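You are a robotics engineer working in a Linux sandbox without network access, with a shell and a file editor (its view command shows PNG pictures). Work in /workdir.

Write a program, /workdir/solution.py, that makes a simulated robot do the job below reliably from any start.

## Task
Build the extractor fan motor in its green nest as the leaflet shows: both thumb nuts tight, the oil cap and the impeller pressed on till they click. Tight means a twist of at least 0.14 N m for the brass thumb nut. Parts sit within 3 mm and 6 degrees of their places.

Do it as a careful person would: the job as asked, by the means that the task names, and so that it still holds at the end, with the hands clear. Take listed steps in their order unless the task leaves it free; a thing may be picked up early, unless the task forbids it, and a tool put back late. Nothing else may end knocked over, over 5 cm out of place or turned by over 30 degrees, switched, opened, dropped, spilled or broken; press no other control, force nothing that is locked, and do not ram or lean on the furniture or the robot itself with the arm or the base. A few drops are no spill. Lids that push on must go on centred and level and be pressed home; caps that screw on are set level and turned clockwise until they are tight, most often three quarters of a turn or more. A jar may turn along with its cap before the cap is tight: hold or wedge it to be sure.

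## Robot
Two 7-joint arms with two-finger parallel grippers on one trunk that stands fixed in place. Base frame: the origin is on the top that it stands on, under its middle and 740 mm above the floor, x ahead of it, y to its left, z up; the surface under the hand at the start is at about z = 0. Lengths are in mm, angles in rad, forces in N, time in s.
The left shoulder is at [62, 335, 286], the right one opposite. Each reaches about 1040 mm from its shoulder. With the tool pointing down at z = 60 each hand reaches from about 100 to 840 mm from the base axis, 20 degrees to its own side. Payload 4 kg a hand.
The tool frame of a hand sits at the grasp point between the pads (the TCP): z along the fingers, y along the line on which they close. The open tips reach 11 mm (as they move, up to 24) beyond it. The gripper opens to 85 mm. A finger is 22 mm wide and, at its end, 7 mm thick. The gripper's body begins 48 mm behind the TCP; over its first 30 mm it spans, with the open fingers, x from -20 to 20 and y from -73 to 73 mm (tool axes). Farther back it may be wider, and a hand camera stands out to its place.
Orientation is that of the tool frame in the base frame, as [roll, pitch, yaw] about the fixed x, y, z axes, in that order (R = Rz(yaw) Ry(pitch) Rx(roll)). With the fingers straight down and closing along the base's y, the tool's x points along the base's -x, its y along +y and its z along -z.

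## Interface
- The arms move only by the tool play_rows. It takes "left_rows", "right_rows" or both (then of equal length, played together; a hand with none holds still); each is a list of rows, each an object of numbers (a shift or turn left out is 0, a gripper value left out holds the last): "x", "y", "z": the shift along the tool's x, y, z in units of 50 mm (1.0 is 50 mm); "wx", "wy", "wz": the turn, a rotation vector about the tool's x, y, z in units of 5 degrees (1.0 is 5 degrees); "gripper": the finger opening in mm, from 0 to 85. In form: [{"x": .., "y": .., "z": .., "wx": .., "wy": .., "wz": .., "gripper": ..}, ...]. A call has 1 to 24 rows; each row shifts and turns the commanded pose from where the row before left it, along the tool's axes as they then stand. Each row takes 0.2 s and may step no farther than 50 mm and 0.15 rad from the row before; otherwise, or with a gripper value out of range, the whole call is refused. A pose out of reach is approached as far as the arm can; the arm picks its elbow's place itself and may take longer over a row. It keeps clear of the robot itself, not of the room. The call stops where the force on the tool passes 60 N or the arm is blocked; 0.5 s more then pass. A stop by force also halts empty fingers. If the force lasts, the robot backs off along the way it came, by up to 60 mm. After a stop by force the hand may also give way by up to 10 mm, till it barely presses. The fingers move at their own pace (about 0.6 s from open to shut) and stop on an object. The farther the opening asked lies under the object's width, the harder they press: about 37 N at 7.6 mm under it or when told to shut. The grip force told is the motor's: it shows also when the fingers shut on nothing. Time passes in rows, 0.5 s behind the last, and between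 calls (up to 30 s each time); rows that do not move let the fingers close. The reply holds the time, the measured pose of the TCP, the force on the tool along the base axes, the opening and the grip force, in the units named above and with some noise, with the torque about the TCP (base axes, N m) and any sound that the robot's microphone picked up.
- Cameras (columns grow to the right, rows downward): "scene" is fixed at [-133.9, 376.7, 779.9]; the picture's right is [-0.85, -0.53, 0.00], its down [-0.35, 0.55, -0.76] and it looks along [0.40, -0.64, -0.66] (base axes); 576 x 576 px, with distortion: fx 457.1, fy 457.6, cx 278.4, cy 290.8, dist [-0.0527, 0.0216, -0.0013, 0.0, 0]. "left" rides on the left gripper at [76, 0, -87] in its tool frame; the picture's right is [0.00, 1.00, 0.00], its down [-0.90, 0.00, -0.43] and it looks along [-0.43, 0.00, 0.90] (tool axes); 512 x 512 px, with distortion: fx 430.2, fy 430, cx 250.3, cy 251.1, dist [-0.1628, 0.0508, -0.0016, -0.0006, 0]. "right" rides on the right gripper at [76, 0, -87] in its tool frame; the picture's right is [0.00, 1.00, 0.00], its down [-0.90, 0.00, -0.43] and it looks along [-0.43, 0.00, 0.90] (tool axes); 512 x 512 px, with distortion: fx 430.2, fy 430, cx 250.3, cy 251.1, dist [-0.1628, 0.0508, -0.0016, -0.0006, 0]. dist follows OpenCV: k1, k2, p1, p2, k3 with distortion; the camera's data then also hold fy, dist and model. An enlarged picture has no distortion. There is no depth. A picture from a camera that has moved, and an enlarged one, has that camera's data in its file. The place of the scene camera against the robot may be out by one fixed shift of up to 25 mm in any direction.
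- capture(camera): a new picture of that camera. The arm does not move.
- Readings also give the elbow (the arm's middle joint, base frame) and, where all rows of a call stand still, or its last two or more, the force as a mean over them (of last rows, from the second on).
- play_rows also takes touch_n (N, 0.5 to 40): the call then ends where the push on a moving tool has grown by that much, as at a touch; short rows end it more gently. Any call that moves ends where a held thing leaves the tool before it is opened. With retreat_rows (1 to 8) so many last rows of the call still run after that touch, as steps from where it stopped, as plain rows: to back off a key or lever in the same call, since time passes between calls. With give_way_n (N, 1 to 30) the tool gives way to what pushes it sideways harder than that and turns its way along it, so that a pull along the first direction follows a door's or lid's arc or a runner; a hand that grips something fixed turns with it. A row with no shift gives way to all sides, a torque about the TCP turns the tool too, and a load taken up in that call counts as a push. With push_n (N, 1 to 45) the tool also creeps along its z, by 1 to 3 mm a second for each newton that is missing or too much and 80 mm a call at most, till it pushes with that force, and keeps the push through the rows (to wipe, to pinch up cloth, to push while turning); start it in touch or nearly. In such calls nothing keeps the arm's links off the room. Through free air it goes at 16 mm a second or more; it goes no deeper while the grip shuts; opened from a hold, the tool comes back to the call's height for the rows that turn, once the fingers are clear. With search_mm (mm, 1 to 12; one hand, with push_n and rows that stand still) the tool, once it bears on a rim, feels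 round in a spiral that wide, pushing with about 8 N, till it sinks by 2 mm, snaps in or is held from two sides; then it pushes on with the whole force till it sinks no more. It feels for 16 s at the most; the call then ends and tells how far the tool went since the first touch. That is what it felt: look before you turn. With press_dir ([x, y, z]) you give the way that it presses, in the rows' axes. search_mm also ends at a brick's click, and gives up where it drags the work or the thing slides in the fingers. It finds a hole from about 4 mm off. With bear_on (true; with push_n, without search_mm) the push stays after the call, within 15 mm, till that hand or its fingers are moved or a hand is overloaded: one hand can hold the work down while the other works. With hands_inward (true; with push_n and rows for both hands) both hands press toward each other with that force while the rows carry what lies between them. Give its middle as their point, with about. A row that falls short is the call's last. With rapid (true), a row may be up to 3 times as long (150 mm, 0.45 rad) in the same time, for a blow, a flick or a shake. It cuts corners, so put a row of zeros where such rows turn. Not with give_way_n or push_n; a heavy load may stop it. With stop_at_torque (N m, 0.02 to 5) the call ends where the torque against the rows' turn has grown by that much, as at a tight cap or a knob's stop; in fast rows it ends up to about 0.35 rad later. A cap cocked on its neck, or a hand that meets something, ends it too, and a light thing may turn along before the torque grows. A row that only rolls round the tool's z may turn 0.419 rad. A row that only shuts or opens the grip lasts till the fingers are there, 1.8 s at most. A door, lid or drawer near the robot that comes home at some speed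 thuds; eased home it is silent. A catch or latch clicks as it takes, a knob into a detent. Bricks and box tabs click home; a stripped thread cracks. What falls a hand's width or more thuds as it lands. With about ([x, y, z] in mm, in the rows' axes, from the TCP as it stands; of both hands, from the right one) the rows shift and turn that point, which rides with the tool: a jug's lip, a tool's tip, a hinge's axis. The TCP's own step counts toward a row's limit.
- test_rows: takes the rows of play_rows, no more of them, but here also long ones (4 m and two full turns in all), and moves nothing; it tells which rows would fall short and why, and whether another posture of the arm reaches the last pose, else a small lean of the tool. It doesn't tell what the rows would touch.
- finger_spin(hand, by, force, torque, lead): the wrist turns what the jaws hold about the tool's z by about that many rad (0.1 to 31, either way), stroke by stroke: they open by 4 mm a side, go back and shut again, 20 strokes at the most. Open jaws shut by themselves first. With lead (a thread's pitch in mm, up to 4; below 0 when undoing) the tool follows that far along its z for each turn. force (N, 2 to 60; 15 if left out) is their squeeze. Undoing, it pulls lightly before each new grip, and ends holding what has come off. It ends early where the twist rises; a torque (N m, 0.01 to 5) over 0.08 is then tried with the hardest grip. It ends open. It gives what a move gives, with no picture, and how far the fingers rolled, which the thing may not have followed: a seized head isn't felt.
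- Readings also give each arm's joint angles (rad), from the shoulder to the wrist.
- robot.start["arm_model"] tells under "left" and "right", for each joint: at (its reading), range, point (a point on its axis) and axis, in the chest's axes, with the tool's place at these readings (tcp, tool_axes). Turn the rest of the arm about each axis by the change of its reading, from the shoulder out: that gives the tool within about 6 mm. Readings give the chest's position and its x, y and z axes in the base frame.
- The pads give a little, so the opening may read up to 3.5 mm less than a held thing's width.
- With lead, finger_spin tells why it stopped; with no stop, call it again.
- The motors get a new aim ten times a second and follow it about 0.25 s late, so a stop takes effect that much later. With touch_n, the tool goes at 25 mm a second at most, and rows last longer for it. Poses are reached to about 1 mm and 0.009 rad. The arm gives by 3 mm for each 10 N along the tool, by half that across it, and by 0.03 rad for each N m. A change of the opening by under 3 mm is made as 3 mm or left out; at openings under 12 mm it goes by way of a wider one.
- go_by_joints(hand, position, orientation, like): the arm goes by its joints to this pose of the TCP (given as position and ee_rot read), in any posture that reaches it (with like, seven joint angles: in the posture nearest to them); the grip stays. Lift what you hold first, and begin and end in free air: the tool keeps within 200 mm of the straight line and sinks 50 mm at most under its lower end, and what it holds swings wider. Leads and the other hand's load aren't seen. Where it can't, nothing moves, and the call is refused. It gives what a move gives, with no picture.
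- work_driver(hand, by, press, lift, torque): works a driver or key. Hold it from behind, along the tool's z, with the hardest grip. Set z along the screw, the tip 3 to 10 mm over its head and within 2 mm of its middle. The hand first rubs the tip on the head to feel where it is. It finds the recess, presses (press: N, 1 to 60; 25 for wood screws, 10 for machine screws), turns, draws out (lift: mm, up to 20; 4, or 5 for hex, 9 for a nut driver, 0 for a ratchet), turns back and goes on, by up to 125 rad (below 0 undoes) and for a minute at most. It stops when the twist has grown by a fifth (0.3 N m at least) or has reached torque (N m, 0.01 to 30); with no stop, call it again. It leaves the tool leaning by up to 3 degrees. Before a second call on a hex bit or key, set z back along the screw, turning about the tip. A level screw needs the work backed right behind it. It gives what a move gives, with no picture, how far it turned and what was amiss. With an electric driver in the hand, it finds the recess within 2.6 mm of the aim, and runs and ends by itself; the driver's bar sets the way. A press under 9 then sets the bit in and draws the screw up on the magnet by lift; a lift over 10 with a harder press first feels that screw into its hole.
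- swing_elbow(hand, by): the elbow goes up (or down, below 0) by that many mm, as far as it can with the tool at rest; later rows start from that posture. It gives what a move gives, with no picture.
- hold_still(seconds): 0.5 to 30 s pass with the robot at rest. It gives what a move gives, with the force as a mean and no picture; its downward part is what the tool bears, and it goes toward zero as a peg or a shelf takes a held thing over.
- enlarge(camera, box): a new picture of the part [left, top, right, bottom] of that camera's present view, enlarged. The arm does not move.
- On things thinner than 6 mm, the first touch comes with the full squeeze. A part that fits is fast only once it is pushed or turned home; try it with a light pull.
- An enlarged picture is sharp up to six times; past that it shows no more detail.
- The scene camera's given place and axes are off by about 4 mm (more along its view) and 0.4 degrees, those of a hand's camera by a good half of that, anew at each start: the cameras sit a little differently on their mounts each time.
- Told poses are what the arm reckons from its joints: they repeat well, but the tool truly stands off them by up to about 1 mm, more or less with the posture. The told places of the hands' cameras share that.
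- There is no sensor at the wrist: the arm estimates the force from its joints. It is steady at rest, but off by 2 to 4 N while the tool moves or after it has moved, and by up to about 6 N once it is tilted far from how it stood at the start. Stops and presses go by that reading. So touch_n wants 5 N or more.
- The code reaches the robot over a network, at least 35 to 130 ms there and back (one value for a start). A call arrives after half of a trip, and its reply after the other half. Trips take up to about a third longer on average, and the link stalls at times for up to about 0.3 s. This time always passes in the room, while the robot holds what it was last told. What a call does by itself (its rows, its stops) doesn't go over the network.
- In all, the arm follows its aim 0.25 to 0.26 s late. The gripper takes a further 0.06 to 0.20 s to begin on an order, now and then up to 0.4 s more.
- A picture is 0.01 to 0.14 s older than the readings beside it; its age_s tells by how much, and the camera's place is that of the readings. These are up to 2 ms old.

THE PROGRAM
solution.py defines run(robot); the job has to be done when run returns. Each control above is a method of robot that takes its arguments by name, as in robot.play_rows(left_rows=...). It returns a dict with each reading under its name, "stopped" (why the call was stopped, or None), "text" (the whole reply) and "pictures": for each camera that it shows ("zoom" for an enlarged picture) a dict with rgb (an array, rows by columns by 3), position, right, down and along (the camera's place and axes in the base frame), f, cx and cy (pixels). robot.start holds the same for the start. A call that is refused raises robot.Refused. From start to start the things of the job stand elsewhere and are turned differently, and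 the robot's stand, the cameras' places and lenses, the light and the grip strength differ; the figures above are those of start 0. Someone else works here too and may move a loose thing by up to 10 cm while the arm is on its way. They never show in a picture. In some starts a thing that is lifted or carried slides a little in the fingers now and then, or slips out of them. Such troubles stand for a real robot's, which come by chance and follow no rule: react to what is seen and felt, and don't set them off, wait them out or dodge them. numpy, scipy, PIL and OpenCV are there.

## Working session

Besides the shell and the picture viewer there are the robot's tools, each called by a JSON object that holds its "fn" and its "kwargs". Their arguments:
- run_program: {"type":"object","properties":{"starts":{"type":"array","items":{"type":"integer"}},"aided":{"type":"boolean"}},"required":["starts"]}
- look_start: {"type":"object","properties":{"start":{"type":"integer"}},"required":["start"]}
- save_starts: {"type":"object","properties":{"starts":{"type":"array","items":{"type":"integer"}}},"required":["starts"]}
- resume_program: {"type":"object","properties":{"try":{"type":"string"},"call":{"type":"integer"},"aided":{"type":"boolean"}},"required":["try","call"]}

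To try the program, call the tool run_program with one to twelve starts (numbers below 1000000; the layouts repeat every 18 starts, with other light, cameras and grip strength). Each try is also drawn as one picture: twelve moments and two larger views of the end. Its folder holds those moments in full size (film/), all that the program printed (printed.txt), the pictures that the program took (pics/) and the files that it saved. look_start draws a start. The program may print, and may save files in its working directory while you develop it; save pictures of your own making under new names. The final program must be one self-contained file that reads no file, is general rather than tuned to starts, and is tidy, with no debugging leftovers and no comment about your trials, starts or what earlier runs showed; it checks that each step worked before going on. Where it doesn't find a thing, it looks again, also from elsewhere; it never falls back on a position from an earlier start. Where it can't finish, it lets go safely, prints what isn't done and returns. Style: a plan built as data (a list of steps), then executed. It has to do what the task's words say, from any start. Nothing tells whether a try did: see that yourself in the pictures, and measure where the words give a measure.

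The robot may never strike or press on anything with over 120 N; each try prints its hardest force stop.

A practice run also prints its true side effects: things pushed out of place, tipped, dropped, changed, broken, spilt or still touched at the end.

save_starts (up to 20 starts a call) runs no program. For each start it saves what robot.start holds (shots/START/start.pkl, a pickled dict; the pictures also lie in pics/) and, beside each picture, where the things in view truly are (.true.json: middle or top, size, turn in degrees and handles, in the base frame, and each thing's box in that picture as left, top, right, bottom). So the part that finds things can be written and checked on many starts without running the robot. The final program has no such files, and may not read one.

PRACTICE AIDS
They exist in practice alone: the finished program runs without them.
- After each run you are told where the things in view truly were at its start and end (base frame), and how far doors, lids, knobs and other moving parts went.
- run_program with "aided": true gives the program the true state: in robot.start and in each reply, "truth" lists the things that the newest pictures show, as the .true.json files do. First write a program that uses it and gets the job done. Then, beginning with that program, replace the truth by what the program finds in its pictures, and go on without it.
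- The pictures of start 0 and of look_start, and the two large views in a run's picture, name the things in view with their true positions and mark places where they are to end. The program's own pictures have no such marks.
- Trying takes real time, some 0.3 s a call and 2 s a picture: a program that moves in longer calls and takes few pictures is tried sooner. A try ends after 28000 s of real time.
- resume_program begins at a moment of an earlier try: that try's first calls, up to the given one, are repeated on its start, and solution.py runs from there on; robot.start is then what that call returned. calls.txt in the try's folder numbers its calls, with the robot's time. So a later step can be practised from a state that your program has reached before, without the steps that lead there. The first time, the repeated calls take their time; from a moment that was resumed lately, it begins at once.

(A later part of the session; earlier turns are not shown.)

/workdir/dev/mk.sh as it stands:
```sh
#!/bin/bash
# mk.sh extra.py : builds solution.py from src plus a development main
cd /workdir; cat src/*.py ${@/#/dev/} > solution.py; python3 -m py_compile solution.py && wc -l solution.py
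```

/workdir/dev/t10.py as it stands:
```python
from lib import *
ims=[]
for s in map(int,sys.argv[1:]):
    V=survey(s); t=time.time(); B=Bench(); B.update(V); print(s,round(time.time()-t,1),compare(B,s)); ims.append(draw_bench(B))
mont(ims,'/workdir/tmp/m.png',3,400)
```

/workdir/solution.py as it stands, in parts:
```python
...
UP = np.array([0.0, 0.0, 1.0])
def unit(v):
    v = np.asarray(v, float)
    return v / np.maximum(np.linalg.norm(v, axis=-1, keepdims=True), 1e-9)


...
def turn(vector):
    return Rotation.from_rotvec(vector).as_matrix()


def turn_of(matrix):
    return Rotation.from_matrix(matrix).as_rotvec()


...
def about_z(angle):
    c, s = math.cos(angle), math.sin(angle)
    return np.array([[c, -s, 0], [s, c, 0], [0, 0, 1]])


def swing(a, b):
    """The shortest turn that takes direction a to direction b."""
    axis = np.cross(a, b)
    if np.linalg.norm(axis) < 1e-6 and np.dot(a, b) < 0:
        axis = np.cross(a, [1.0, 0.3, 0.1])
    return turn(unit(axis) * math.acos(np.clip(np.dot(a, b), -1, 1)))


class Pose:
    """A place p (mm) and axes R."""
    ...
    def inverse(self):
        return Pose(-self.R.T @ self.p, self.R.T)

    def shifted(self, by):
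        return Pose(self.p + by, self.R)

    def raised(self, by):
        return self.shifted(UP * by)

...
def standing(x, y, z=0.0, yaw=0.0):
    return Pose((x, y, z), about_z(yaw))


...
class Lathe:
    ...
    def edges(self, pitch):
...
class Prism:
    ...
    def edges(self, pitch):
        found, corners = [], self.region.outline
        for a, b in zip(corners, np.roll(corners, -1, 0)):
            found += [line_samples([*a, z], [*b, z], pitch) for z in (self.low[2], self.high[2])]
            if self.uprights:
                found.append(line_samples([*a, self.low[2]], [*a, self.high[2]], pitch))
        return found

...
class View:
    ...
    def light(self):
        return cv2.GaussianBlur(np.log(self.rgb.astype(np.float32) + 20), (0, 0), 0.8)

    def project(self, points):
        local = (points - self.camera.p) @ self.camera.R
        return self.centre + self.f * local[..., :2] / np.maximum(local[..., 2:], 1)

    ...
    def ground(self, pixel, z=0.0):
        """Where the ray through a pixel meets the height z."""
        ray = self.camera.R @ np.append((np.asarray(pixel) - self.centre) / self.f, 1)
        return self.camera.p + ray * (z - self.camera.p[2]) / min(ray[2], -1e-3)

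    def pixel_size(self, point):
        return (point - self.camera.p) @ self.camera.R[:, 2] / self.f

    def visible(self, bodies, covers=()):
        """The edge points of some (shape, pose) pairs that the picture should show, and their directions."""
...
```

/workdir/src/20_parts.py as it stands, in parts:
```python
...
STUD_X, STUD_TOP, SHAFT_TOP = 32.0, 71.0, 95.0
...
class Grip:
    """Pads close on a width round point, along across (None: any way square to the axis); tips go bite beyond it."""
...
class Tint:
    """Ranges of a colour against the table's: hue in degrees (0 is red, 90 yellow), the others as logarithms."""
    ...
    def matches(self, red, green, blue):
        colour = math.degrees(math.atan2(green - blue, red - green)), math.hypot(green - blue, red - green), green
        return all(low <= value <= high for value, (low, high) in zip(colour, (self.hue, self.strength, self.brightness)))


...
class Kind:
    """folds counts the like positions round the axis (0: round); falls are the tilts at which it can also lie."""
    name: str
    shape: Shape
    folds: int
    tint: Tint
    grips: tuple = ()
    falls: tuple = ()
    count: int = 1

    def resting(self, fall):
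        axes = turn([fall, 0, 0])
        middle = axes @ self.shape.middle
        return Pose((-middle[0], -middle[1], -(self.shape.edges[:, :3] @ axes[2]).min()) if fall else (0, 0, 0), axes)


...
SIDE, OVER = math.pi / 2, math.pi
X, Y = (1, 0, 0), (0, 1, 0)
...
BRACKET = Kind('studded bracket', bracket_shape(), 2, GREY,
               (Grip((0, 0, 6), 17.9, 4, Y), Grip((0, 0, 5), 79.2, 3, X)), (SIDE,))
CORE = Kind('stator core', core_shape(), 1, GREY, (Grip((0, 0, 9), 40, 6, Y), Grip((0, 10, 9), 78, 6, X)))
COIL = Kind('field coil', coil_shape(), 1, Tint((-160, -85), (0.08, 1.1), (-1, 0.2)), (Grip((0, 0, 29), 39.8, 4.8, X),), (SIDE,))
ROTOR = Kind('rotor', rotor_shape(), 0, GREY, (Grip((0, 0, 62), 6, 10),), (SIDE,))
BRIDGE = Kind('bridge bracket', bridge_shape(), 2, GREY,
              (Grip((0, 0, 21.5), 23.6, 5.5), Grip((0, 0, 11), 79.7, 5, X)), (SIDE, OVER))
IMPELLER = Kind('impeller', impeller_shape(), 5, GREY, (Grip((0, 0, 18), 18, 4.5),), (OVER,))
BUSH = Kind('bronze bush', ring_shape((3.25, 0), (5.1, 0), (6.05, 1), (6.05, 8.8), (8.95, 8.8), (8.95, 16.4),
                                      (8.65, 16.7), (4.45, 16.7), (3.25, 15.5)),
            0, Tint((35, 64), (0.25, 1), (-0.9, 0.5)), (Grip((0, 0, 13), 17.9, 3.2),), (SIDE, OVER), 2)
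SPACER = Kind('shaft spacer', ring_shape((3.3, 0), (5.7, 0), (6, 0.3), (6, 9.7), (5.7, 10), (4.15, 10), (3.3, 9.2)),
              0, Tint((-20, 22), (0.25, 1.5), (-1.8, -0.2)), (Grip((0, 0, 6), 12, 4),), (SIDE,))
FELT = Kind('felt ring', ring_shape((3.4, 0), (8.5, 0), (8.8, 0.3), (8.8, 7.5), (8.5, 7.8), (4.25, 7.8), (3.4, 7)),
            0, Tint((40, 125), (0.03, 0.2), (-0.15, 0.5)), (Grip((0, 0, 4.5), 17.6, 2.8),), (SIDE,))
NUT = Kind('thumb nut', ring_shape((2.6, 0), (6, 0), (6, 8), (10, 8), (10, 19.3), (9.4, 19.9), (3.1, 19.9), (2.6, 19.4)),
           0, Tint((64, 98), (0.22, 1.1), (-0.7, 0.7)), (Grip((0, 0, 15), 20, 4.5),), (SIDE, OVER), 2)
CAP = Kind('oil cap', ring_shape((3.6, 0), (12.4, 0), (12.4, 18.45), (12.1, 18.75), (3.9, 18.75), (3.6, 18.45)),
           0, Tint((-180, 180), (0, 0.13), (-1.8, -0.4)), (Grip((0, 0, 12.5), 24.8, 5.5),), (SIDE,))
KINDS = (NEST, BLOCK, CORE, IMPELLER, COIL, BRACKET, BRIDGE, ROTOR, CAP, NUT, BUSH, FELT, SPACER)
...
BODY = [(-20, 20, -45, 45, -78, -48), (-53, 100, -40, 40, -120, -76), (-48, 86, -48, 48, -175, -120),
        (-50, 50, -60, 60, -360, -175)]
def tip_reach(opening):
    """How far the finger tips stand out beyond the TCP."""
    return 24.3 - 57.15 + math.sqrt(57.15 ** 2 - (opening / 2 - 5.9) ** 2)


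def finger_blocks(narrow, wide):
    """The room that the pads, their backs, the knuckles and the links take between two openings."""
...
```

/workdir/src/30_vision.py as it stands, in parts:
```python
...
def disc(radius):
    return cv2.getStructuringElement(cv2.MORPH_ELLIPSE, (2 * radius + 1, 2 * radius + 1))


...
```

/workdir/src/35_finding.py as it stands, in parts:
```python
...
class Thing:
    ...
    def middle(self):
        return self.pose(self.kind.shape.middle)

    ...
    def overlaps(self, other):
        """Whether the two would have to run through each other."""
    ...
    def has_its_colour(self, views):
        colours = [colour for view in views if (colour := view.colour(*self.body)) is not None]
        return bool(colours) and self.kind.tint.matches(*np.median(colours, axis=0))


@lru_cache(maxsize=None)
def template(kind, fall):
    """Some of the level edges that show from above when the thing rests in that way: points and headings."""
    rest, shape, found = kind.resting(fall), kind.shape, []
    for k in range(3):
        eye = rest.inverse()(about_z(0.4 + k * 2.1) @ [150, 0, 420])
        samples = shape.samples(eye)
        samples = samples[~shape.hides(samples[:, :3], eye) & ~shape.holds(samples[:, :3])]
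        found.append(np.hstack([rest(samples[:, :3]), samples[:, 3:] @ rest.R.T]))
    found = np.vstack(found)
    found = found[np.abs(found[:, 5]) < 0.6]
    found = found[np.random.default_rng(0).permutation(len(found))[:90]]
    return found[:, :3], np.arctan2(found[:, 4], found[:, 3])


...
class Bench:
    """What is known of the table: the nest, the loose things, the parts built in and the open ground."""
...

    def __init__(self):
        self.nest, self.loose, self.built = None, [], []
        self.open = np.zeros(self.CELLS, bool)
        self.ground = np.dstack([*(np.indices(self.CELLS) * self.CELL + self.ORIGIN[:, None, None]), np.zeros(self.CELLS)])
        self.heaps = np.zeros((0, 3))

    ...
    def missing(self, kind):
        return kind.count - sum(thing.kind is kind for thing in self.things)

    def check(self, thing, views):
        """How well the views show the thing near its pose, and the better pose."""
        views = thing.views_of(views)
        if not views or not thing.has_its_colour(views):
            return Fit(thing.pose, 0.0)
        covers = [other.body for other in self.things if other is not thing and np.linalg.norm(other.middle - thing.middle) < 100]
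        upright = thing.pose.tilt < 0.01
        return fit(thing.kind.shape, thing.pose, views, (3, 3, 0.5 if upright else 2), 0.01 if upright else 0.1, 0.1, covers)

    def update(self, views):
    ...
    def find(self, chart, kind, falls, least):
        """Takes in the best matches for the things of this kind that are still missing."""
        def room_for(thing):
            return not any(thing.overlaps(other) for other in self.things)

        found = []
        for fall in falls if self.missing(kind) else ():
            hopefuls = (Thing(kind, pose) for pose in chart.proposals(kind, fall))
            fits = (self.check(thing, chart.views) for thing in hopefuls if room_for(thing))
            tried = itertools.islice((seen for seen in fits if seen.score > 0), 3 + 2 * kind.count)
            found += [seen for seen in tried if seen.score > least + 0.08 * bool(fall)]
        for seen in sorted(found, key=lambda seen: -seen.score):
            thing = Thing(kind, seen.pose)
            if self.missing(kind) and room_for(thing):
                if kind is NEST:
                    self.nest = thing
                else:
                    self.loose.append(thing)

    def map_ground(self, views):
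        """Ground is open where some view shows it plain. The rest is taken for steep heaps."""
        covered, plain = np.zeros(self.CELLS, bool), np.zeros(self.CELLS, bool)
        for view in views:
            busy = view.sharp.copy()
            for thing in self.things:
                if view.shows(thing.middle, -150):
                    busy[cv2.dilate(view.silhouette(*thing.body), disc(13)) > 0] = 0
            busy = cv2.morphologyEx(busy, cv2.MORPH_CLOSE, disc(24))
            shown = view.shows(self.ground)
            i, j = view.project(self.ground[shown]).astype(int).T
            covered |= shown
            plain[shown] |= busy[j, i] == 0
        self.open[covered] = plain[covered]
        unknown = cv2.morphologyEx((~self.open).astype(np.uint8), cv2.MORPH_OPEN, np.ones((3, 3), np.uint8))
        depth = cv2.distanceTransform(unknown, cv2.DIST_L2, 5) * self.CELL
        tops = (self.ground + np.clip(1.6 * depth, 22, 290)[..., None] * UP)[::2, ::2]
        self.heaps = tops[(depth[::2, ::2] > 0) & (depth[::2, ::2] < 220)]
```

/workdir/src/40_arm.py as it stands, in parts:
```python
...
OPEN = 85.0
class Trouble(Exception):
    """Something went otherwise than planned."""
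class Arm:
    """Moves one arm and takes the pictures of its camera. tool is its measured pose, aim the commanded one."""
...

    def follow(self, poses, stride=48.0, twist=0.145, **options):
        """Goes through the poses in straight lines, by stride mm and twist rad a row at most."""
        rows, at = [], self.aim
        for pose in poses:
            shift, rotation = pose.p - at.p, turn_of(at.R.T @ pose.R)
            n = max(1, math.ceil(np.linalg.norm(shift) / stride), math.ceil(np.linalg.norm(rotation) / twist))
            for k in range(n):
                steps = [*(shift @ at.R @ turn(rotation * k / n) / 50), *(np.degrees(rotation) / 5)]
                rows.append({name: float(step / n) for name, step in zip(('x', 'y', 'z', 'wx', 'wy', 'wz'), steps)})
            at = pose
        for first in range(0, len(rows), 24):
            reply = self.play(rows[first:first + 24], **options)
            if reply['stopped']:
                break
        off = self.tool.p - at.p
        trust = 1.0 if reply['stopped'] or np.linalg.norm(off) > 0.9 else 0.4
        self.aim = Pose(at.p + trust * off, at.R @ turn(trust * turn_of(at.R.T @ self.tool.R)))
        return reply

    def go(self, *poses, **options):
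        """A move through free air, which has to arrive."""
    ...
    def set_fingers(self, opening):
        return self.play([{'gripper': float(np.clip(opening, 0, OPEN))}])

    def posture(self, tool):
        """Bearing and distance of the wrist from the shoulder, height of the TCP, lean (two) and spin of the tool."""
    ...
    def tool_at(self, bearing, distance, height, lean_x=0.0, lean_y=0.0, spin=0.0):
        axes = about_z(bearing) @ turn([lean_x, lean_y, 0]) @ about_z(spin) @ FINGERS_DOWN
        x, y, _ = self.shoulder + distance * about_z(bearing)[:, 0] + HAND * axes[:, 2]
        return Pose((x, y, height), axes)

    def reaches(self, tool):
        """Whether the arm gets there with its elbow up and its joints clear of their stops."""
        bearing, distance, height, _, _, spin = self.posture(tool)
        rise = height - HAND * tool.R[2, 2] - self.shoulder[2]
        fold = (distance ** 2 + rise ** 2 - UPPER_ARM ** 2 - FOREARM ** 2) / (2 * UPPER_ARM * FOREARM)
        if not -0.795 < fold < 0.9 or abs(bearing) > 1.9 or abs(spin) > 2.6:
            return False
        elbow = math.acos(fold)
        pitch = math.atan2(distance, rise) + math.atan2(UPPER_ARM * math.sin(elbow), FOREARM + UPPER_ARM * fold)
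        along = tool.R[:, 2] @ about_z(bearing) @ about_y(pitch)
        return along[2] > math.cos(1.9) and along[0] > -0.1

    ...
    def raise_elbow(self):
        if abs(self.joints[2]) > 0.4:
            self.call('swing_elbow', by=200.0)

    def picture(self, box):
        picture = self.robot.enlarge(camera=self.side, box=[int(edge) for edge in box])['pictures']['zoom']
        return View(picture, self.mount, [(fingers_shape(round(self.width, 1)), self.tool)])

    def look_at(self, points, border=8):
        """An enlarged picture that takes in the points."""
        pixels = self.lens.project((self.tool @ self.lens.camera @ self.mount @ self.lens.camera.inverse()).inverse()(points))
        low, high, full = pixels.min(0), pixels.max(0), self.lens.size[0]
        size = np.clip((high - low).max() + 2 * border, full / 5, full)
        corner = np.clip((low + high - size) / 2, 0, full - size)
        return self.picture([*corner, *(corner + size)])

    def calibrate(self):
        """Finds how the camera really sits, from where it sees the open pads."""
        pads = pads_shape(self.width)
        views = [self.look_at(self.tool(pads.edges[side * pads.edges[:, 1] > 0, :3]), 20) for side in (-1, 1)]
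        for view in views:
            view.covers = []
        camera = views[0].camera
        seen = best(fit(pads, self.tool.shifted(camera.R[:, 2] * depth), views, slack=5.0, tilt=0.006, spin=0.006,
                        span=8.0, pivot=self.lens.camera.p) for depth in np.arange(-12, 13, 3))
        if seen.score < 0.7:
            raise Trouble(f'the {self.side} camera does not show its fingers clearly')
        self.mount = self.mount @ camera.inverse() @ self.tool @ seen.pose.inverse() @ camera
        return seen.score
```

View /workdir/tmp/m.png

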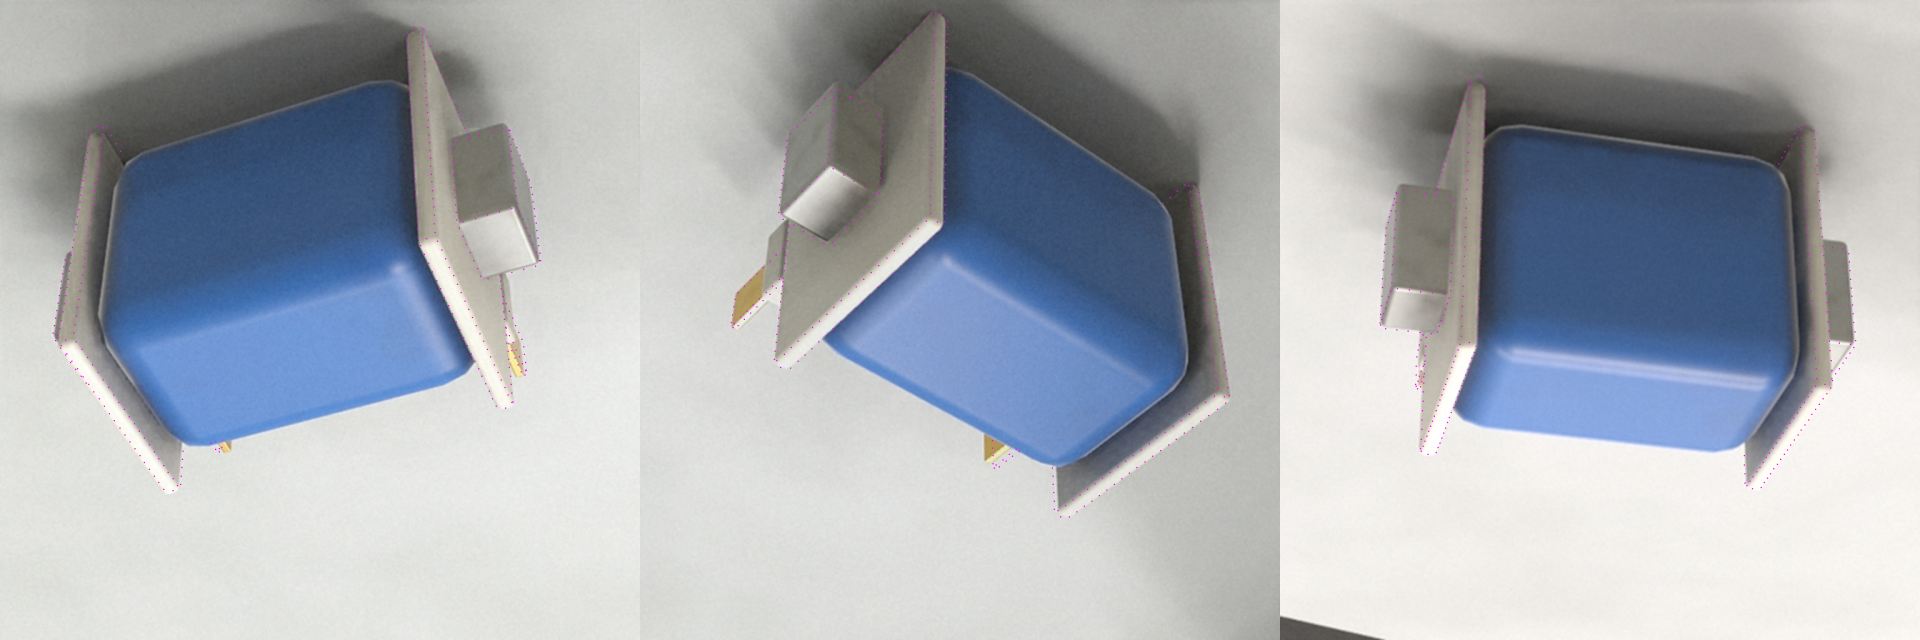

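```bash
cd /workdir
python3 - <<'E'
p='src/20_parts.py'; s=open(p).read()
s=s.replace("Tint((-160, -85), (0.08, 1.1), (-1, 0.2)), (Grip((0, 0, 29), 39.8, 4.8, X),), (SIDE,))","Tint((-160, -85), (0.16, 1.1), (-0.8, 0.2)),\n            (Grip((0, 0, 29), 39.8, 4.8, X),), (SIDE,), brass=[(x, y, 18) for x in (-19, 19) for y in (19, 21, 23)])")
s=s.replace("    count: int = 1\n","    count: int = 1\n    brass: list = None\n")
s=s.replace('falls are the tilts at which it can also lie."""','falls are the tilts at which it can also lie;\n    brass marks points whose colour tells the front from the back."""')
open(p,'w').write(s)
p='src/35_finding.py'; s=open(p).read()
s=s.replace('''        return bool(colours) and self.kind.tint.matches(*np.median(colours, axis=0))
''','''        return bool(colours) and self.kind.tint.matches(*np.median(colours, axis=0))

    def right_way_round(self, views):
        """Its pose, or the pose half a turn on, whichever has the brass where the views show it."""
        def brassiness(pose):
            total = 0.0
            for view in views:
                pixels = view.project(pose(self.kind.brass)).astype(np.float32)[None]
                near = disc(math.ceil(1.2 / view.pixel_size(pose.p)))
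                yellow = cv2.dilate(view.light[..., 0] - view.light[..., 2], near)
                total += cv2.remap(yellow, pixels, None, cv2.INTER_LINEAR, borderMode=cv2.BORDER_REPLICATE).sum()
            return total

        if self.kind.brass is None or self.pose.tilt > 0.3:
            return self.pose
        return max(self.pose, self.pose @ standing(0, 0, 0, math.pi), key=brassiness)
''')
s=s.replace('''        return fit(thing.kind.shape, thing.pose, views, (3, 3, 0.5 if upright else 2), 0.01 if upright else 0.1, 0.1, covers)
''','''        return fit(thing.kind.shape, thing.right_way_round(views), views,
                   (3, 3, 0.5 if upright else 2), 0.002 if upright else 0.1, 0.1, covers)
''').replace("upright = thing.pose.tilt < 0.01","upright = thing.pose.tilt < 0.03")
s=s.replace('''    def __init__(self):
        self.nest, self.loose, self.built = None, [], []
''','''    def __init__(self, posts):
        self.nest, self.loose, self.built, self.posts = None, [], [], posts
        self.used = np.zeros((0, 2))
''')
s=s.replace('''            return not any(thing.overlaps(other) for other in self.things)
''','''            clear = all(np.linalg.norm(thing.middle[:2] - (x, y)) > radius for x, y, radius in self.posts)
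            return clear and thing.middle[0] > -20 and not any(thing.overlaps(other) for other in self.things)
''')
s=s.replace('''                else:
                    self.loose.append(thing)
''','''                else:
                    self.loose.append(thing)
                self.used = np.vstack([self.used, thing.middle[:2]])
''')
i=s.index("        unknown = cv2.morphologyEx")
s=s[:i]+'''        unknown = cv2.morphologyEx((~self.open).astype(np.uint8), cv2.MORPH_OPEN, np.ones((3, 3), np.uint8))
        _, patches, sizes, _ = cv2.connectedComponentsWithStats(1 - unknown)
        unknown[sizes[patches, cv2.CC_STAT_AREA] < 1500] = 1
        depth = cv2.distanceTransform(unknown, cv2.DIST_L2, 5) * self.CELL
        tops = (self.ground + np.clip(1.6 * depth, 22, 290)[..., None] * UP)[::2, ::2]
        self.heaps = tops[(depth[::2, ::2] > 0) & (depth[::2, ::2] < 220)]

    def obstacles(self, near, reach=330.0, without=None):
        """Points on whatever stands within reach of a place."""
        ring = np.array([(math.cos(a), math.sin(a), z) for a in np.arange(0, 6.28, 0.15) for z in range(10, 400, 15)])
        points = np.vstack([self.heaps] + [ring * (radius, radius, 1) + (x, y, 0) for x, y, radius in self.posts]
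                           + [thing.cloud for thing in self.things if thing is not without])
        return points[np.linalg.norm(points[:, :2] - near[:2], axis=1) < reach]

    def free_spots(self, near, without):
        """Places with bare table around them, in the area where the parts lie; the roomy and near ones first."""
        taken = np.zeros(self.CELLS, np.uint8)
        cells = np.round((self.obstacles(near, 1e4, without)[:, :2] - self.ORIGIN) / self.CELL).astype(int)
        taken[tuple(np.clip(cells, 0, np.subtract(self.CELLS, 1)).T)] = 1
        room = cv2.distanceTransform(1 - taken, cv2.DIST_L2, 5) * self.CELL
        area = cv2.convexHull(np.round((self.used - self.ORIGIN) / self.CELL).astype(np.int32)[:, ::-1])
        room *= cv2.fillConvexPoly(np.zeros(self.CELLS, np.uint8), area, 1) * self.open
        merit = (np.minimum(room, 75) - 0.06 * np.linalg.norm(self.ground - near, axis=2))[::5, ::5]
        spots = np.argwhere(room[::5, ::5] > 25)
        return [self.ground[5 * i, 5 * j] for i, j in spots[np.argsort(-merit[tuple(spots.T)])]]
'''
open(p,'w').write(s)
p='src/40_arm.py'; s=open(p).read()
s=s.replace("or abs(bearing) > 1.9 or","or not -1.3 < self.outward * bearing < 1.9 or")
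s=s.replace("def follow(self, poses, stride=48.0, twist=0.145, **options):","def follow(self, poses, stride=48.0, twist=0.145, opening=None, **options):")
s=s.replace("""            at = pose
        for first""","""            at = pose
        if opening is not None:
            rows[0]['gripper'] = float(min(opening, OPEN))
        for first""")
s=s.replace("        return seen.score\n","")
open(p,'w').write(s)
E
cat > src/50_grasping.py <<'E'


# ---------------------------------------------------------------- choosing how to take hold

LEANS = np.radians([0, 10, -10, 18, -18, 26, -26, 35, -35, 45, -45, 55, -55])
LEAST_ROOM = 0.8


def clearance(tool, blocks, points):
    """The least gap between blocks that ride with the tool and some points; below 0 if one is inside."""
    local = tool.inverse()(points).astype(np.float32)
    local = local[(np.abs(local[:, :2]) < 125).all(1)]
    gap = 25.0
    for low, high in np.array(blocks, np.float32).reshape(-1, 3, 2).transpose(0, 2, 1):
        gap = np.maximum(low - local, local - high).max(1).min(initial=gap)
    return float(gap)


def lowest(tool, blocks):
    """The height of the blocks' lowest corner."""
    return tool.p[2] + (np.reshape(blocks, (-1, 3, 2)) * tool.R[2][:, None]).min(2).sum(1).min()


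@dataclass
class Hold:
    """A way for an arm to hold a thing: held is the thing's pose in the tool's axes."""
    arm: Arm
    kind: Kind
    grip: Grip
    held: Pose
    opening: float = OPEN

    @property
    def lean(self):
        return math.acos(np.clip(-self.held.R[2, 2], -1, 1))

    def tool_for(self, pose):
        return pose @ self.held.inverse()

    def room(self, pose, points, opening):
        """How much room the hand has with the thing at that pose; below 0 where it can't be there."""
        tool, fingers = self.tool_for(pose), finger_blocks(self.grip.width, min(opening, OPEN))
        if not (self.arm.reaches(tool) and self.arm.reaches(tool.raised(80))):
            return -1.0
        if lowest(tool, fingers) < 0.5 or lowest(tool, BODY) < 10:
            return -1.0
        return min(clearance(tool, fingers, points), clearance(tool, BODY, points) - 4)

    def strain(self, pose):
        """A measure of how awkward the arm stands with the thing at that pose."""
        _, distance, _, lean_x, lean_y, spin = self.arm.posture(self.tool_for(pose))
        return (5 * math.hypot(lean_x, lean_y) + 0.25 * spin ** 2
                + max(0, 275 - distance) / 15 + max(0, distance - 520) / 60)


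def tool_poses(thing, grip):
    """The poses of the tool from which its pads close on the grip."""
    axis, point = thing.pose.R[:, 2], thing.pose(grip.point)
    level = abs(axis[2]) > 0.9
    if grip.across is not None:
        closings = [side * thing.pose.R @ grip.across for side in (-1, 1)]
    elif level:
        closings = [thing.pose.R @ about_z(k * math.pi / 12)[:, 0] for k in range(24)]
    else:
        closings = [side * unit(np.cross(axis, UP)) for side in (-1, 1)]
    pads = finger_blocks(grip.width, grip.width)
    for closing in (c for c in closings if abs(c[2]) < 0.3):
        down = -np.sign(axis[2]) * axis if level else unit(closing * closing[2] - UP)
        for lean in LEANS:
            along = turn(closing * lean) @ down
            axes = np.column_stack([np.cross(closing, along), closing, along])
            touch = [np.clip(-15 * lean, -6.5, 6.5), 0, tip_reach(grip.width) - grip.bite]
            tool = Pose(point - axes @ touch, axes)
            yield tool.raised(np.clip(1.5 - lowest(tool, pads), 0, 3))


def ways_to_pick(thing, arms, bench):
    """(cost, hold) for each way to take the thing from where it lies, the best first."""
    points, ways = bench.obstacles(thing.middle, without=thing), []
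    for rank, grip in enumerate(thing.kind.grips):
        for tool in tool_poses(thing, grip):
            reaching = [arm for arm in arms if arm.reaches(tool)]
            own = finger_blocks(grip.width + 2, min(grip.width + 12, OPEN)) + BODY
            if not reaching or clearance(tool, own, thing.cloud) < 0.1:
                continue
            for arm in reaching:
                hold = Hold(arm, thing.kind, grip, tool.inverse() @ thing.pose, min(grip.width + 12, OPEN))
                room = hold.room(thing.pose, points, hold.opening)
                if room < 4:
                    hold.opening = min(grip.width + 6, OPEN)
                    room = hold.room(thing.pose, points, hold.opening) - 0.01
                    room = min(room, 4)
                if room > LEAST_ROOM:
                    ways.append((hold.strain(thing.pose) + 10 / room + 3 * rank + 3 * arms.index(arm), hold))
    return sorted(ways, key=lambda way: way[0])


def best_way_down(hold, poses, points):
    """(cost, pose) for the best of the poses in which to leave the held thing; None if the hand fits none."""
    rooms = ((hold.room(pose, points, hold.grip.width + 4), pose) for pose in poses)
    return min(((hold.strain(pose) + 8 / room, pose) for room, pose in rooms if room > LEAST_ROOM),
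               key=lambda way: way[0], default=None)


def like_poses(kind, pose):
    turns = kind.folds or 24
    return [pose @ standing(0, 0, 0, k * 2 * math.pi / turns) for k in range(turns)]


def way_to_seat(thing, seat, most_lean, arms, bench):
    """The best (hold, pose at the seat) that takes the thing there in one go; None if there is none."""
    points, found, known = bench.obstacles(seat.p, without=thing), [], {}
    for cost, hold in ways_to_pick(thing, arms, bench):
        if hold.lean > most_lean + 0.01 or found and cost > min(way[0] for way in found):
            continue
        alike = (hold.arm, hold.grip, round(hold.held.R[0, 2], 2), thing.kind.folds and round(hold.held.yaw, 2))
        if alike not in known:
            known[alike] = best_way_down(hold, like_poses(thing.kind, seat), points)
            if known[alike]:
                found.append((cost + known[alike][0], hold, known[alike][1]))
    return min(found, key=lambda way: way[0])[1:] if found else None


def rests_from(hold, pose):
    """The axes in which the held thing can be set down: upright, or from upside down on its side."""
    axis, closing = pose.R[:, 2], hold.tool_for(pose).R[:, 1]
    if axis[2] > -0.6:
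        return [swing(axis, UP) @ pose.R]
    sideways = [swing(axis, side * unit(np.cross(closing, UP))) @ pose.R for side in (-1, 1)]
    return [axes for axes in sideways if SIDE in hold.kind.falls and (not hold.kind.folds or abs(axes[2, 0]) < 0.2)]


def rest_poses(hold, pose, spot):
    """Poses of the held thing lying at a spot, turned every way."""
    shape = hold.kind.shape
    for axes in rests_from(hold, pose):
        for k in range(16):
            turned = about_z(k * math.pi / 8) @ axes
            yield Pose([*(spot - turned @ shape.middle)[:2], -(shape.edges[:, :3] @ turned[2]).min()], turned)


def way_to_spot(thing, holds, bench, serves):
    """The first of the holds that can lay the thing on a free spot in a pose that serves, and that pose."""
    spots = bench.free_spots(thing.middle, thing)
    for hold in holds:
        roomy = [spot for spot in spots if 285 < np.linalg.norm((spot - hold.arm.shoulder)[:2]) < 690]
        for spot in roomy[:40:5]:
            points = bench.obstacles(spot, without=thing)
            poses = [pose for pose in rest_poses(hold, thing.pose, spot) if hold.arm.reaches(hold.tool_for(pose))
                     and clearance(pose, [np.column_stack([thing.kind.shape.low, thing.kind.shape.high]).ravel()], points) > 12]
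            for _ in range(3):
                way = best_way_down(hold, poses, points)
                if way is None:
                    break
                if serves(way[1]):
                    return hold, way[1]
                poses.remove(way[1])
    return None
E
cat > src/60_building.py <<'E'


# ---------------------------------------------------------------- the plan

@dataclass
class Step:
    """A part goes to place (mm) on the part of the step named by onto, and slides for the last entry mm of its way.

    finish is 'set', 'screw' or 'press'; lean is how far the hand may lean from the part's axis.
    """
    name: str
    kind: Kind
    onto: str
    place: tuple
    entry: float
    finish: str = 'set'
    lean: float = 0.0


PLAN = [
    Step('studded bracket', BRACKET, 'nest', (0, 0, 9), 8, lean=0.35),
    Step('lower bush', BUSH, 'studded bracket', (0, 0, 2.9), 9, lean=0.35),
    Step('stator core', CORE, 'studded bracket', (0, 0, 25.5), 46, lean=0.35),
    Step('field coil', COIL, 'stator core', (0, 34.95, -7.5), 14, lean=0.35),
    Step('rotor', ROTOR, 'lower bush', (0, 0, 0), 39, lean=0.97),
    Step('spacer', SPACER, 'rotor', (0, 0, 39), 56),
    Step('bridge bracket', BRIDGE, 'studded bracket', (0, 0, 41.5), 45, lean=0.35),
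    Step('first thumb nut', NUT, 'studded bracket', (STUD_X, 0, 60.5), 11, 'screw'),
    Step('second thumb nut', NUT, 'studded bracket', (-STUD_X, 0, 60.5), 11, 'screw'),
    Step('upper bush', BUSH, 'bridge bracket', (0, 0, 18.2), 40),
    Step('felt ring', FELT, 'upper bush', (0, 0, 16.7), 23),
    Step('oil cap', CAP, 'bridge bracket', (0, 0, 27), 31, 'press'),
    Step('impeller', IMPELLER, 'rotor', (0, 0, 86), 9, 'press'),
]

LOOKOUTS = [(-1.15, 225, 390), (-0.85, 470, 345), (-0.3, 470, 345), (-0.3, 225, 390),
            (0.3, 470, 345), (0.85, 470, 345), (0.5, 225, 390), (1.15, 225, 390)]
LOOK_GAP = 24.0


# ---------------------------------------------------------------- doing it

class Builder:
    def __init__(self, robot):
        self.arms = [Arm(robot, 'right'), Arm(robot, 'left')]
        self.bench = Bench([(0, 0, 72)] + [(*arm.shoulder[:2], 52) for arm in self.arms])
        self.placed = {}
        self.active, self.hold = None, None

    # ---- moving about

    def park(self, arm):
        bearing = 0.2 if arm.side == 'left' else -1.1
        arm.go(*arm.route(arm.tool_at(bearing, 300, 350), 350))

    def travel(self, arm, goal, opening=None):
        """Takes the hand to the goal, high enough to clear what stands on the way."""
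        if self.active not in (None, arm):
            self.park(self.active)
        self.active = arm
        blocks = BODY + finger_blocks(10, OPEN)
        if self.hold:
            cloud = self.hold.held(self.hold.kind.shape.cloud)
            blocks.append(np.column_stack([cloud.min(0), cloud.max(0)]).ravel())
        floor = 14 + max([thing.cloud[:, 2].max() for thing in self.bench.things], default=300)
        for height in range(60, 400, 12):
            route = arm.route(goal, height)
            if all(lowest(tool, blocks) > floor and clearance(tool, blocks, self.bench.heaps) > 6 for tool in route):
                break
        arm.go(*route, goal, opening=opening)
        arm.raise_elbow()

    # ---- looking around

    def look_from(self, arm, lookouts):
        views = []
        for lookout in lookouts:
            self.travel(arm, arm.tool_at(*lookout), OPEN)
            views += [arm.picture(box) for box in ([0, 5, 300, 305], [212, 5, 512, 305])]
        return views

    def prepare(self):
        for arm in self.arms[::-1]:
            self.park(arm) if arm is self.arms[1] else None
            arm.calibrate()
        self.bench.update(self.look_from(self.arms[0], LOOKOUTS))
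        if self.bench.nest is None:
            raise Trouble('the nest is not to be seen')
        self.placed['nest'] = self.bench.nest

    def look_around(self, point):
        """Looks again at the table round a point."""
        arm = self.arms[0]
        x, y, _ = point - arm.shoulder
        bearing, distance = math.atan2(y, x), np.clip(math.hypot(x, y) + 45, 225, 500)
        aside = 60 / distance
        self.bench.update(self.look_from(arm, [(np.clip(bearing + d, -1.5, 1.2), distance, 390 if distance < 300 else 345)
                                               for d in (-aside, aside)]))

    def locate(self, kind):
        """The loose things of a kind, looked for again if none is known."""
        def known():
            return [thing for thing in self.bench.loose if thing.kind is kind]
        if not known():
            self.bench.update(self.look_from(self.arms[0], LOOKOUTS))
        if not known():
            raise Trouble(f'no {kind.name} is to be seen')
        return known()

    # ---- picking up

    def see_closely(self, arm, thing):
        """The thing's pose from near by."""
        view = arm.look_at(thing.cloud, 30)
        shape, covers = thing.kind.shape, [other.body for other in self.bench.things if other is not thing]
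        resting = fit(shape, thing.pose, [view], (4, 4, 0.6), 0.002, 0.1, covers, span=8)
        leaning = fit(shape, resting.pose, [view], (2, 2, 1.5), 0.15, 0.1, covers)
        seen = leaning if leaning.score > resting.score + 0.06 else resting
        if seen.score < 0.35 or not Thing(thing.kind, seen.pose).has_its_colour([view]):
            self.bench.loose.remove(thing)
            self.look_around(thing.middle)
            raise Trouble(f'the {thing.kind.name} is no longer where it was')
        return seen.pose

    def pick(self, thing, hold):
        arm, tool = hold.arm, hold.tool_for(thing.pose)
        rise = max(50.0, thing.cloud[:, 2].max() - lowest(tool, finger_blocks(hold.opening, hold.opening)) + 20)
        self.travel(arm, tool.shifted(-rise * tool.R[:, 2]), hold.opening)
        thing.pose = self.see_closely(arm, thing)
        tool = hold.tool_for(thing.pose)
        above = tool.shifted(-(rise - 10) * tool.R[:, 2])
        arm.go(above)
        arm.follow([tool], stride=5.0, touch_n=9)
        if np.linalg.norm(arm.tool.p - tool.p) > 2.5:
            arm.follow([above])
            self.look_around(thing.middle)
            raise Trouble(f'the fingers met something on their way to the {thing.kind.name}')
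        arm.set_fingers(hold.grip.width - 8)
        self.bench.loose.remove(thing)
        self.hold = hold
        self.check_grip()
        arm.go(arm.aim.raised(25), stride=12.0)
        self.check_grip()

    def check_grip(self):
        hold = self.hold
        if not -3.8 < hold.arm.width - hold.grip.width < 1.8:
            raise Trouble(f'the fingers do not hold the {hold.kind.name} as they should')

    def see_held(self):
        """Finds how the thing really sits between the fingers."""
        hold, arm = self.hold, self.hold.arm
        self.check_grip()
        pose = arm.tool @ hold.held
        view = arm.look_at(pose(hold.kind.shape.cloud), 16)
        seen = fit(hold.kind.shape, pose, [view], 1.0, 0.02, 0.02, span=4)
        if seen.score < 0.35:
            raise Trouble(f'the {hold.kind.name} is not to be seen between the fingers')
        hold.held = arm.tool.inverse() @ seen.pose

    def let_go(self, rise=70.0):
        arm = self.hold.arm
        arm.set_fingers(self.hold.grip.width + 4)
        self.hold = None
        arm.go(arm.tool.raised(rise), stride=20.0)

    def lay_down(self, pose):
        hold, arm = self.hold, self.hold.arm
        self.travel(arm, hold.tool_for(pose.raised(30)))
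        self.see_held()
        arm.go(hold.tool_for(pose.raised(6)))
        arm.follow([hold.tool_for(pose.raised(-1.2))], stride=2.0, touch_n=7)
        self.bench.loose.append(Thing(hold.kind, pose))
        self.let_go()

    def fetch(self, step):
        """Picks the step's part up so that it can go to its seat, by way of the table if need be; gives the seat."""
        def direct(thing):
            return way_to_seat(thing, self.seat(step), step.lean, self.arms, self.bench)

        for _ in range(4):
            things = self.locate(step.kind)
            for thing in things:
                if way := direct(thing):
                    self.pick(thing, way[0])
                    return way[1]
            for thing in things:
                def serves(pose):
                    before, thing.pose = thing.pose, pose
                    fine = pose.tilt > 1 or direct(thing)
                    thing.pose = before
                    return fine

                holds = [hold for _, hold in ways_to_pick(thing, self.arms, self.bench)]
                if way := way_to_spot(thing, holds, self.bench, serves):
                    self.pick(thing, way[0])
                    self.lay_down(way[1])
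                    break
            else:
                raise Trouble(f'the hands cannot get at the {step.kind.name}')
        raise Trouble(f'the {step.kind.name} will not lie so that it can be taken')

    # ---- building in

    def seat(self, step):
        base = self.placed[step.onto].pose
        yaw = base.yaw if self.placed[step.onto].kind.folds else self.bench.nest.pose.yaw
        return standing(*base(step.place), yaw)

    def see_assembly(self, arm):
        """Corrects where the nest and all in it stand, as this arm reckons from where it is now."""
        things, nest = [self.bench.nest] + self.bench.built, self.bench.nest.pose
        view = arm.look_at(np.vstack([thing.cloud for thing in things]))
        seen = fit([(thing.kind.shape, nest.inverse() @ thing.pose) for thing in things], nest, [view],
                   (2, 2, 1), 0.003, 0.01, self.held_covers(), span=4)
        if seen.score < 0.25:
            raise Trouble('the nest is not clearly to be seen')
        for thing in things:
            thing.pose = seen.pose @ nest.inverse() @ thing.pose

    def held_covers(self):
        return [(self.hold.kind.shape, self.hold.arm.tool @ self.hold.held)] if self.hold else []

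    def insert(self, step, seat):
        hold, arm = self.hold, self.hold.arm
        turned = (self.seat(step).inverse() @ seat).yaw
        self.travel(arm, hold.tool_for(seat.raised(step.entry + LOOK_GAP)))
        self.see_held()
        self.see_assembly(arm)
        seat = self.seat(step) @ standing(0, 0, 0, turned)
        arm.go(hold.tool_for(seat.raised(step.entry + 4)), stride=12.0)
        reply = arm.follow([hold.tool_for(seat.raised(-1.5))], stride=2.5, touch_n=8)
        gap = (arm.tool @ hold.held).p[2] - seat.p[2]
        print(step.name, 'gap', round(gap, 2), 'force', arm.force, reply['stopped'])
        return seat, gap
E
cat > dev/dbg.py <<'E'

# ---- development hooks
import pickle, time, sys
np.set_printoptions(precision=2, suppress=True, linewidth=200)
_fit, _n, _log = fit, [0], open('log.txt', 'w')
def log(*a): print(*a, file=_log, flush=True)
def keep(name, view, **more):
    pickle.dump(dict(rgb=view.rgb, p=view.camera.p, R=view.camera.R, f=view.f, c=view.centre, **more), open(name+'.pkl','wb'))
def fit(bodies, pose, views, slack, tilt, spin, covers=(), span=0.0, pivot=None):
    r = _fit(bodies, pose, views, slack, tilt, spin, covers, span, pivot)
    who = sys._getframe(1).f_code.co_name
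    if who == '<genexpr>' or who == '<listcomp>': who = sys._getframe(3).f_code.co_name
    if who not in ('check', 'calibrate', 'best'):
        _n[0] += 1
        B = [(bodies, Pose())] if isinstance(bodies, Shape) else bodies
        name = next((k.name for k in KINDS if k.shape is B[0][0]), 'other')
        log(f'  fit{_n[0]:03d} {who} {name} score {r.score:.2f} moved', r.pose(B[0][0].middle) - pose(B[0][0].middle), 'turned', np.degrees(turn_of(r.pose.R @ pose.R.T)), 'at', r.pose.p)
        v = views[0]
        im = cv2.resize((255*(v.rgb[:, :, ::-1]/255.)**.8).astype(np.uint8), None, fx=1.5, fy=1.5, interpolation=cv2.INTER_CUBIC)
        pts, _ = v.visible([(s, r.pose @ p) for s, p in B], covers)
        for u in (v.project(pts)+.5)*1.5-.5:
            i, j = int(round(u[0])), int(round(u[1])); im[j:j+2, i:i+2] = (255, 0, 255)
        cv2.imwrite(f'fit{_n[0]:03d}.jpg', im)
        names = [next((k.name for k in KINDS if k.shape is s), None) for s, _ in B]
        tool = v.covers[0][1] if v.covers else Pose()
        keep(f'fit{_n[0]:03d}', v, tool=(tool.p, tool.R), w=_w[0], start=(pose.p, pose.R), end=(r.pose.p, r.pose.R), bodies=[(n, p.p, p.R) for n, (_, p) in zip(names, B)],
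             covers=[(next((k.name for k in KINDS if k.shape is s), None), p.p, p.R) for s, p in covers])
    return r
_w, _read, _t = [85.], Arm.read, {}
def read(self, reply):
    _read(self, reply); _w[0] = self.width
    if reply.get('stopped'): log(f'  t={reply["t"]:.1f} stopped:', reply['stopped'])
    for line in reply['text'].splitlines():
        if 'sound' in line or 'heard' in line: log(f'  t={reply["t"]:.1f}', line)
    return reply
Arm.read = read
def traced(cls, name):
    f = getattr(cls, name)
    def g(self, *a, **k):
        t = time.time()
        what = [getattr(x, 'name', None) or getattr(getattr(x, 'kind', None), 'name', '') for x in a]
        more = ''
        for x in a:
            if isinstance(x, Hold): more += f' {x.arm.side} lean {math.degrees(x.lean):.0f} w {x.grip.width} open {x.opening}'
            if isinstance(x, Thing): more += f' at {x.middle.round()} tilt {math.degrees(x.pose.tilt):.0f}'
        log(f'{name} {what[0] if what else ""}{more} [{t-_t0:.0f}s]')
        return f(self, *a, **k)
    setattr(cls, name, g)
_t0 = time.time()
for _name in ('pick', 'lay_down', 'insert', 'look_around', 'prepare', 'recover', 'screw', 'press', 'confirm'):
    if hasattr(Builder, _name): traced(Builder, _name)
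_update, _u = Bench.update, [0]
def update(self, views):
    _u[0] += 1
    for k, v in enumerate(views): keep(f'sv{k}' if _u[0] == 1 else f'look{_u[0]}_{k}', v)
    before = list(self.things)
    _update(self, views)
    log('  update: new', [(t.kind.name, t.middle.round().tolist(), round(math.degrees(t.pose.tilt))) for t in self.things if t not in before] if _u[0] > 1 else '', 'gone', [t.kind.name for t in before if t not in self.things], 'missing', [k.name for k in KINDS if self.missing(k)])
Bench.update = update
E
cat > dev/e8.py <<'E'
def run(robot):
    b = Builder(robot); b.prepare()
    for step in PLAN[:7]:
        for k in range(3):
            try:
                seat = b.fetch(step); break
            except Trouble as e: print(e)
        seat, gap = b.insert(step, seat)
        arm = b.hold.arm
        pose = arm.tool @ b.hold.held
        b.let_go(60)
        t = Thing(step.kind, Pose(pose.p, seat.R))
        b.see_assembly(arm)
        r = fit(t.kind.shape, t.pose, [arm.look_at(t.cloud)], 1.0, .01, .02, [o.body for o in b.bench.things], span=3)
        print('   seen', (b.placed[step.onto].pose.inverse() @ r.pose).p, round(r.score, 2))
        t.pose = r.pose
        b.bench.built.append(t); b.placed[step.name] = t
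E
dev/mk.sh dbg.py e8.py
```

```text
1469 solution.py
```

{"fn": "run_program", "kwargs": {"starts": [2], "aided": true}}

```text
start 2: the program crashed; ended at 33 s after 33 calls; force stops 0; side effects: none; picture: runs/011_start2/film.png
truly, at the start (base frame, mm): studded bracket middle [164.0, -342.0, 36.0], turned 17.0 degrees; bronze bush middle [258.0, -24.0, 9.0], turned 55.0 degrees; stator core middle [525.0, -30.0, 8.0], turned 154.0 degrees; field coil middle [156.0, 2.0, 17.0], turned 130.0 degrees; small cage rotor middle [340.0, -33.0, 48.0], turned -31.0 degrees; shaft spacer middle [243.0, -130.0, 5.0], turned -16.0 degrees; bridge bracket middle [315.0, -346.0, 14.0], turned -112.0 degrees; bronze bush middle [583.0, -233.0, 9.0], turned -19.0 degrees; felt oil ring middle [351.0, -110.0, 4.0], turned -131.0 degrees; brass thumb nut middle [237.0, -345.0, 10.0], turned -162.0 degrees; brass thumb nut middle [294.0, -183.0, 10.0], turned -109.0 degrees; oil cap middle [183.0, -153.0, 10.0], turned -19.0 degrees; impeller middle [442.0, -369.0, 12.0], turned 85.0 degrees; yellow duster middle [521.0, -778.0, 21.0], its own corners [[612.0, -692.0, 1.0], [528.0, -757.0, 2.0], [585.0, -898.0, 1.0], [413.0, -735.0, 1.0]], 25% lying open; extractor motor leaflet middle [713.0, -209.0, 133.0], turned -92.0 degrees; rotor block middle [520.0, -155.0, 10.0], turned -90.0 degrees
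truly, at the end (base frame, mm): studded bracket middle [164.0, -342.0, 36.0], turned 17.0 degrees; bronze bush middle [258.0, -24.0, 9.0], turned 55.0 degrees; stator core middle [525.0, -30.0, 8.0], turned 154.0 degrees; field coil middle [156.0, 2.0, 17.0], turned 130.0 degrees; small cage rotor middle [340.0, -33.0, 48.0], turned -31.0 degrees; shaft spacer middle [243.0, -130.0, 5.0], turned -16.0 degrees; bridge bracket middle [315.0, -346.0, 14.0], turned -112.0 degrees; bronze bush middle [583.0, -233.0, 9.0], turned -19.0 degrees; felt oil ring middle [351.0, -110.0, 4.0], turned -131.0 degrees; brass thumb nut middle [237.0, -345.0, 10.0], turned -162.0 degrees; brass thumb nut middle [294.0, -183.0, 10.0], turned -109.0 degrees; oil cap middle [183.0, -153.0, 10.0], turned -19.0 degrees; impeller middle [442.0, -369.0, 12.0], turned 85.0 degrees; domed wire guard middle [405.0, 177.0, 30.0], turned -90.0 degrees; small fan motor middle [561.0, 270.0, 60.0], turned -90.0 degrees; push-on retainer middle [250.0, 194.0, 8.0], turned -90.0 degrees
the hands cannot get at the studded bracket
the hands cannot get at the studded bracket
the hands cannot get at the studded bracket
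Traceback (most recent call last):
  File "solution.py", line 1460, in run
    seat, gap = b.insert(step, seat)
                               ^^^^
UnboundLocalError: cannot access local variable 'seat' where it is not associated with a value
```

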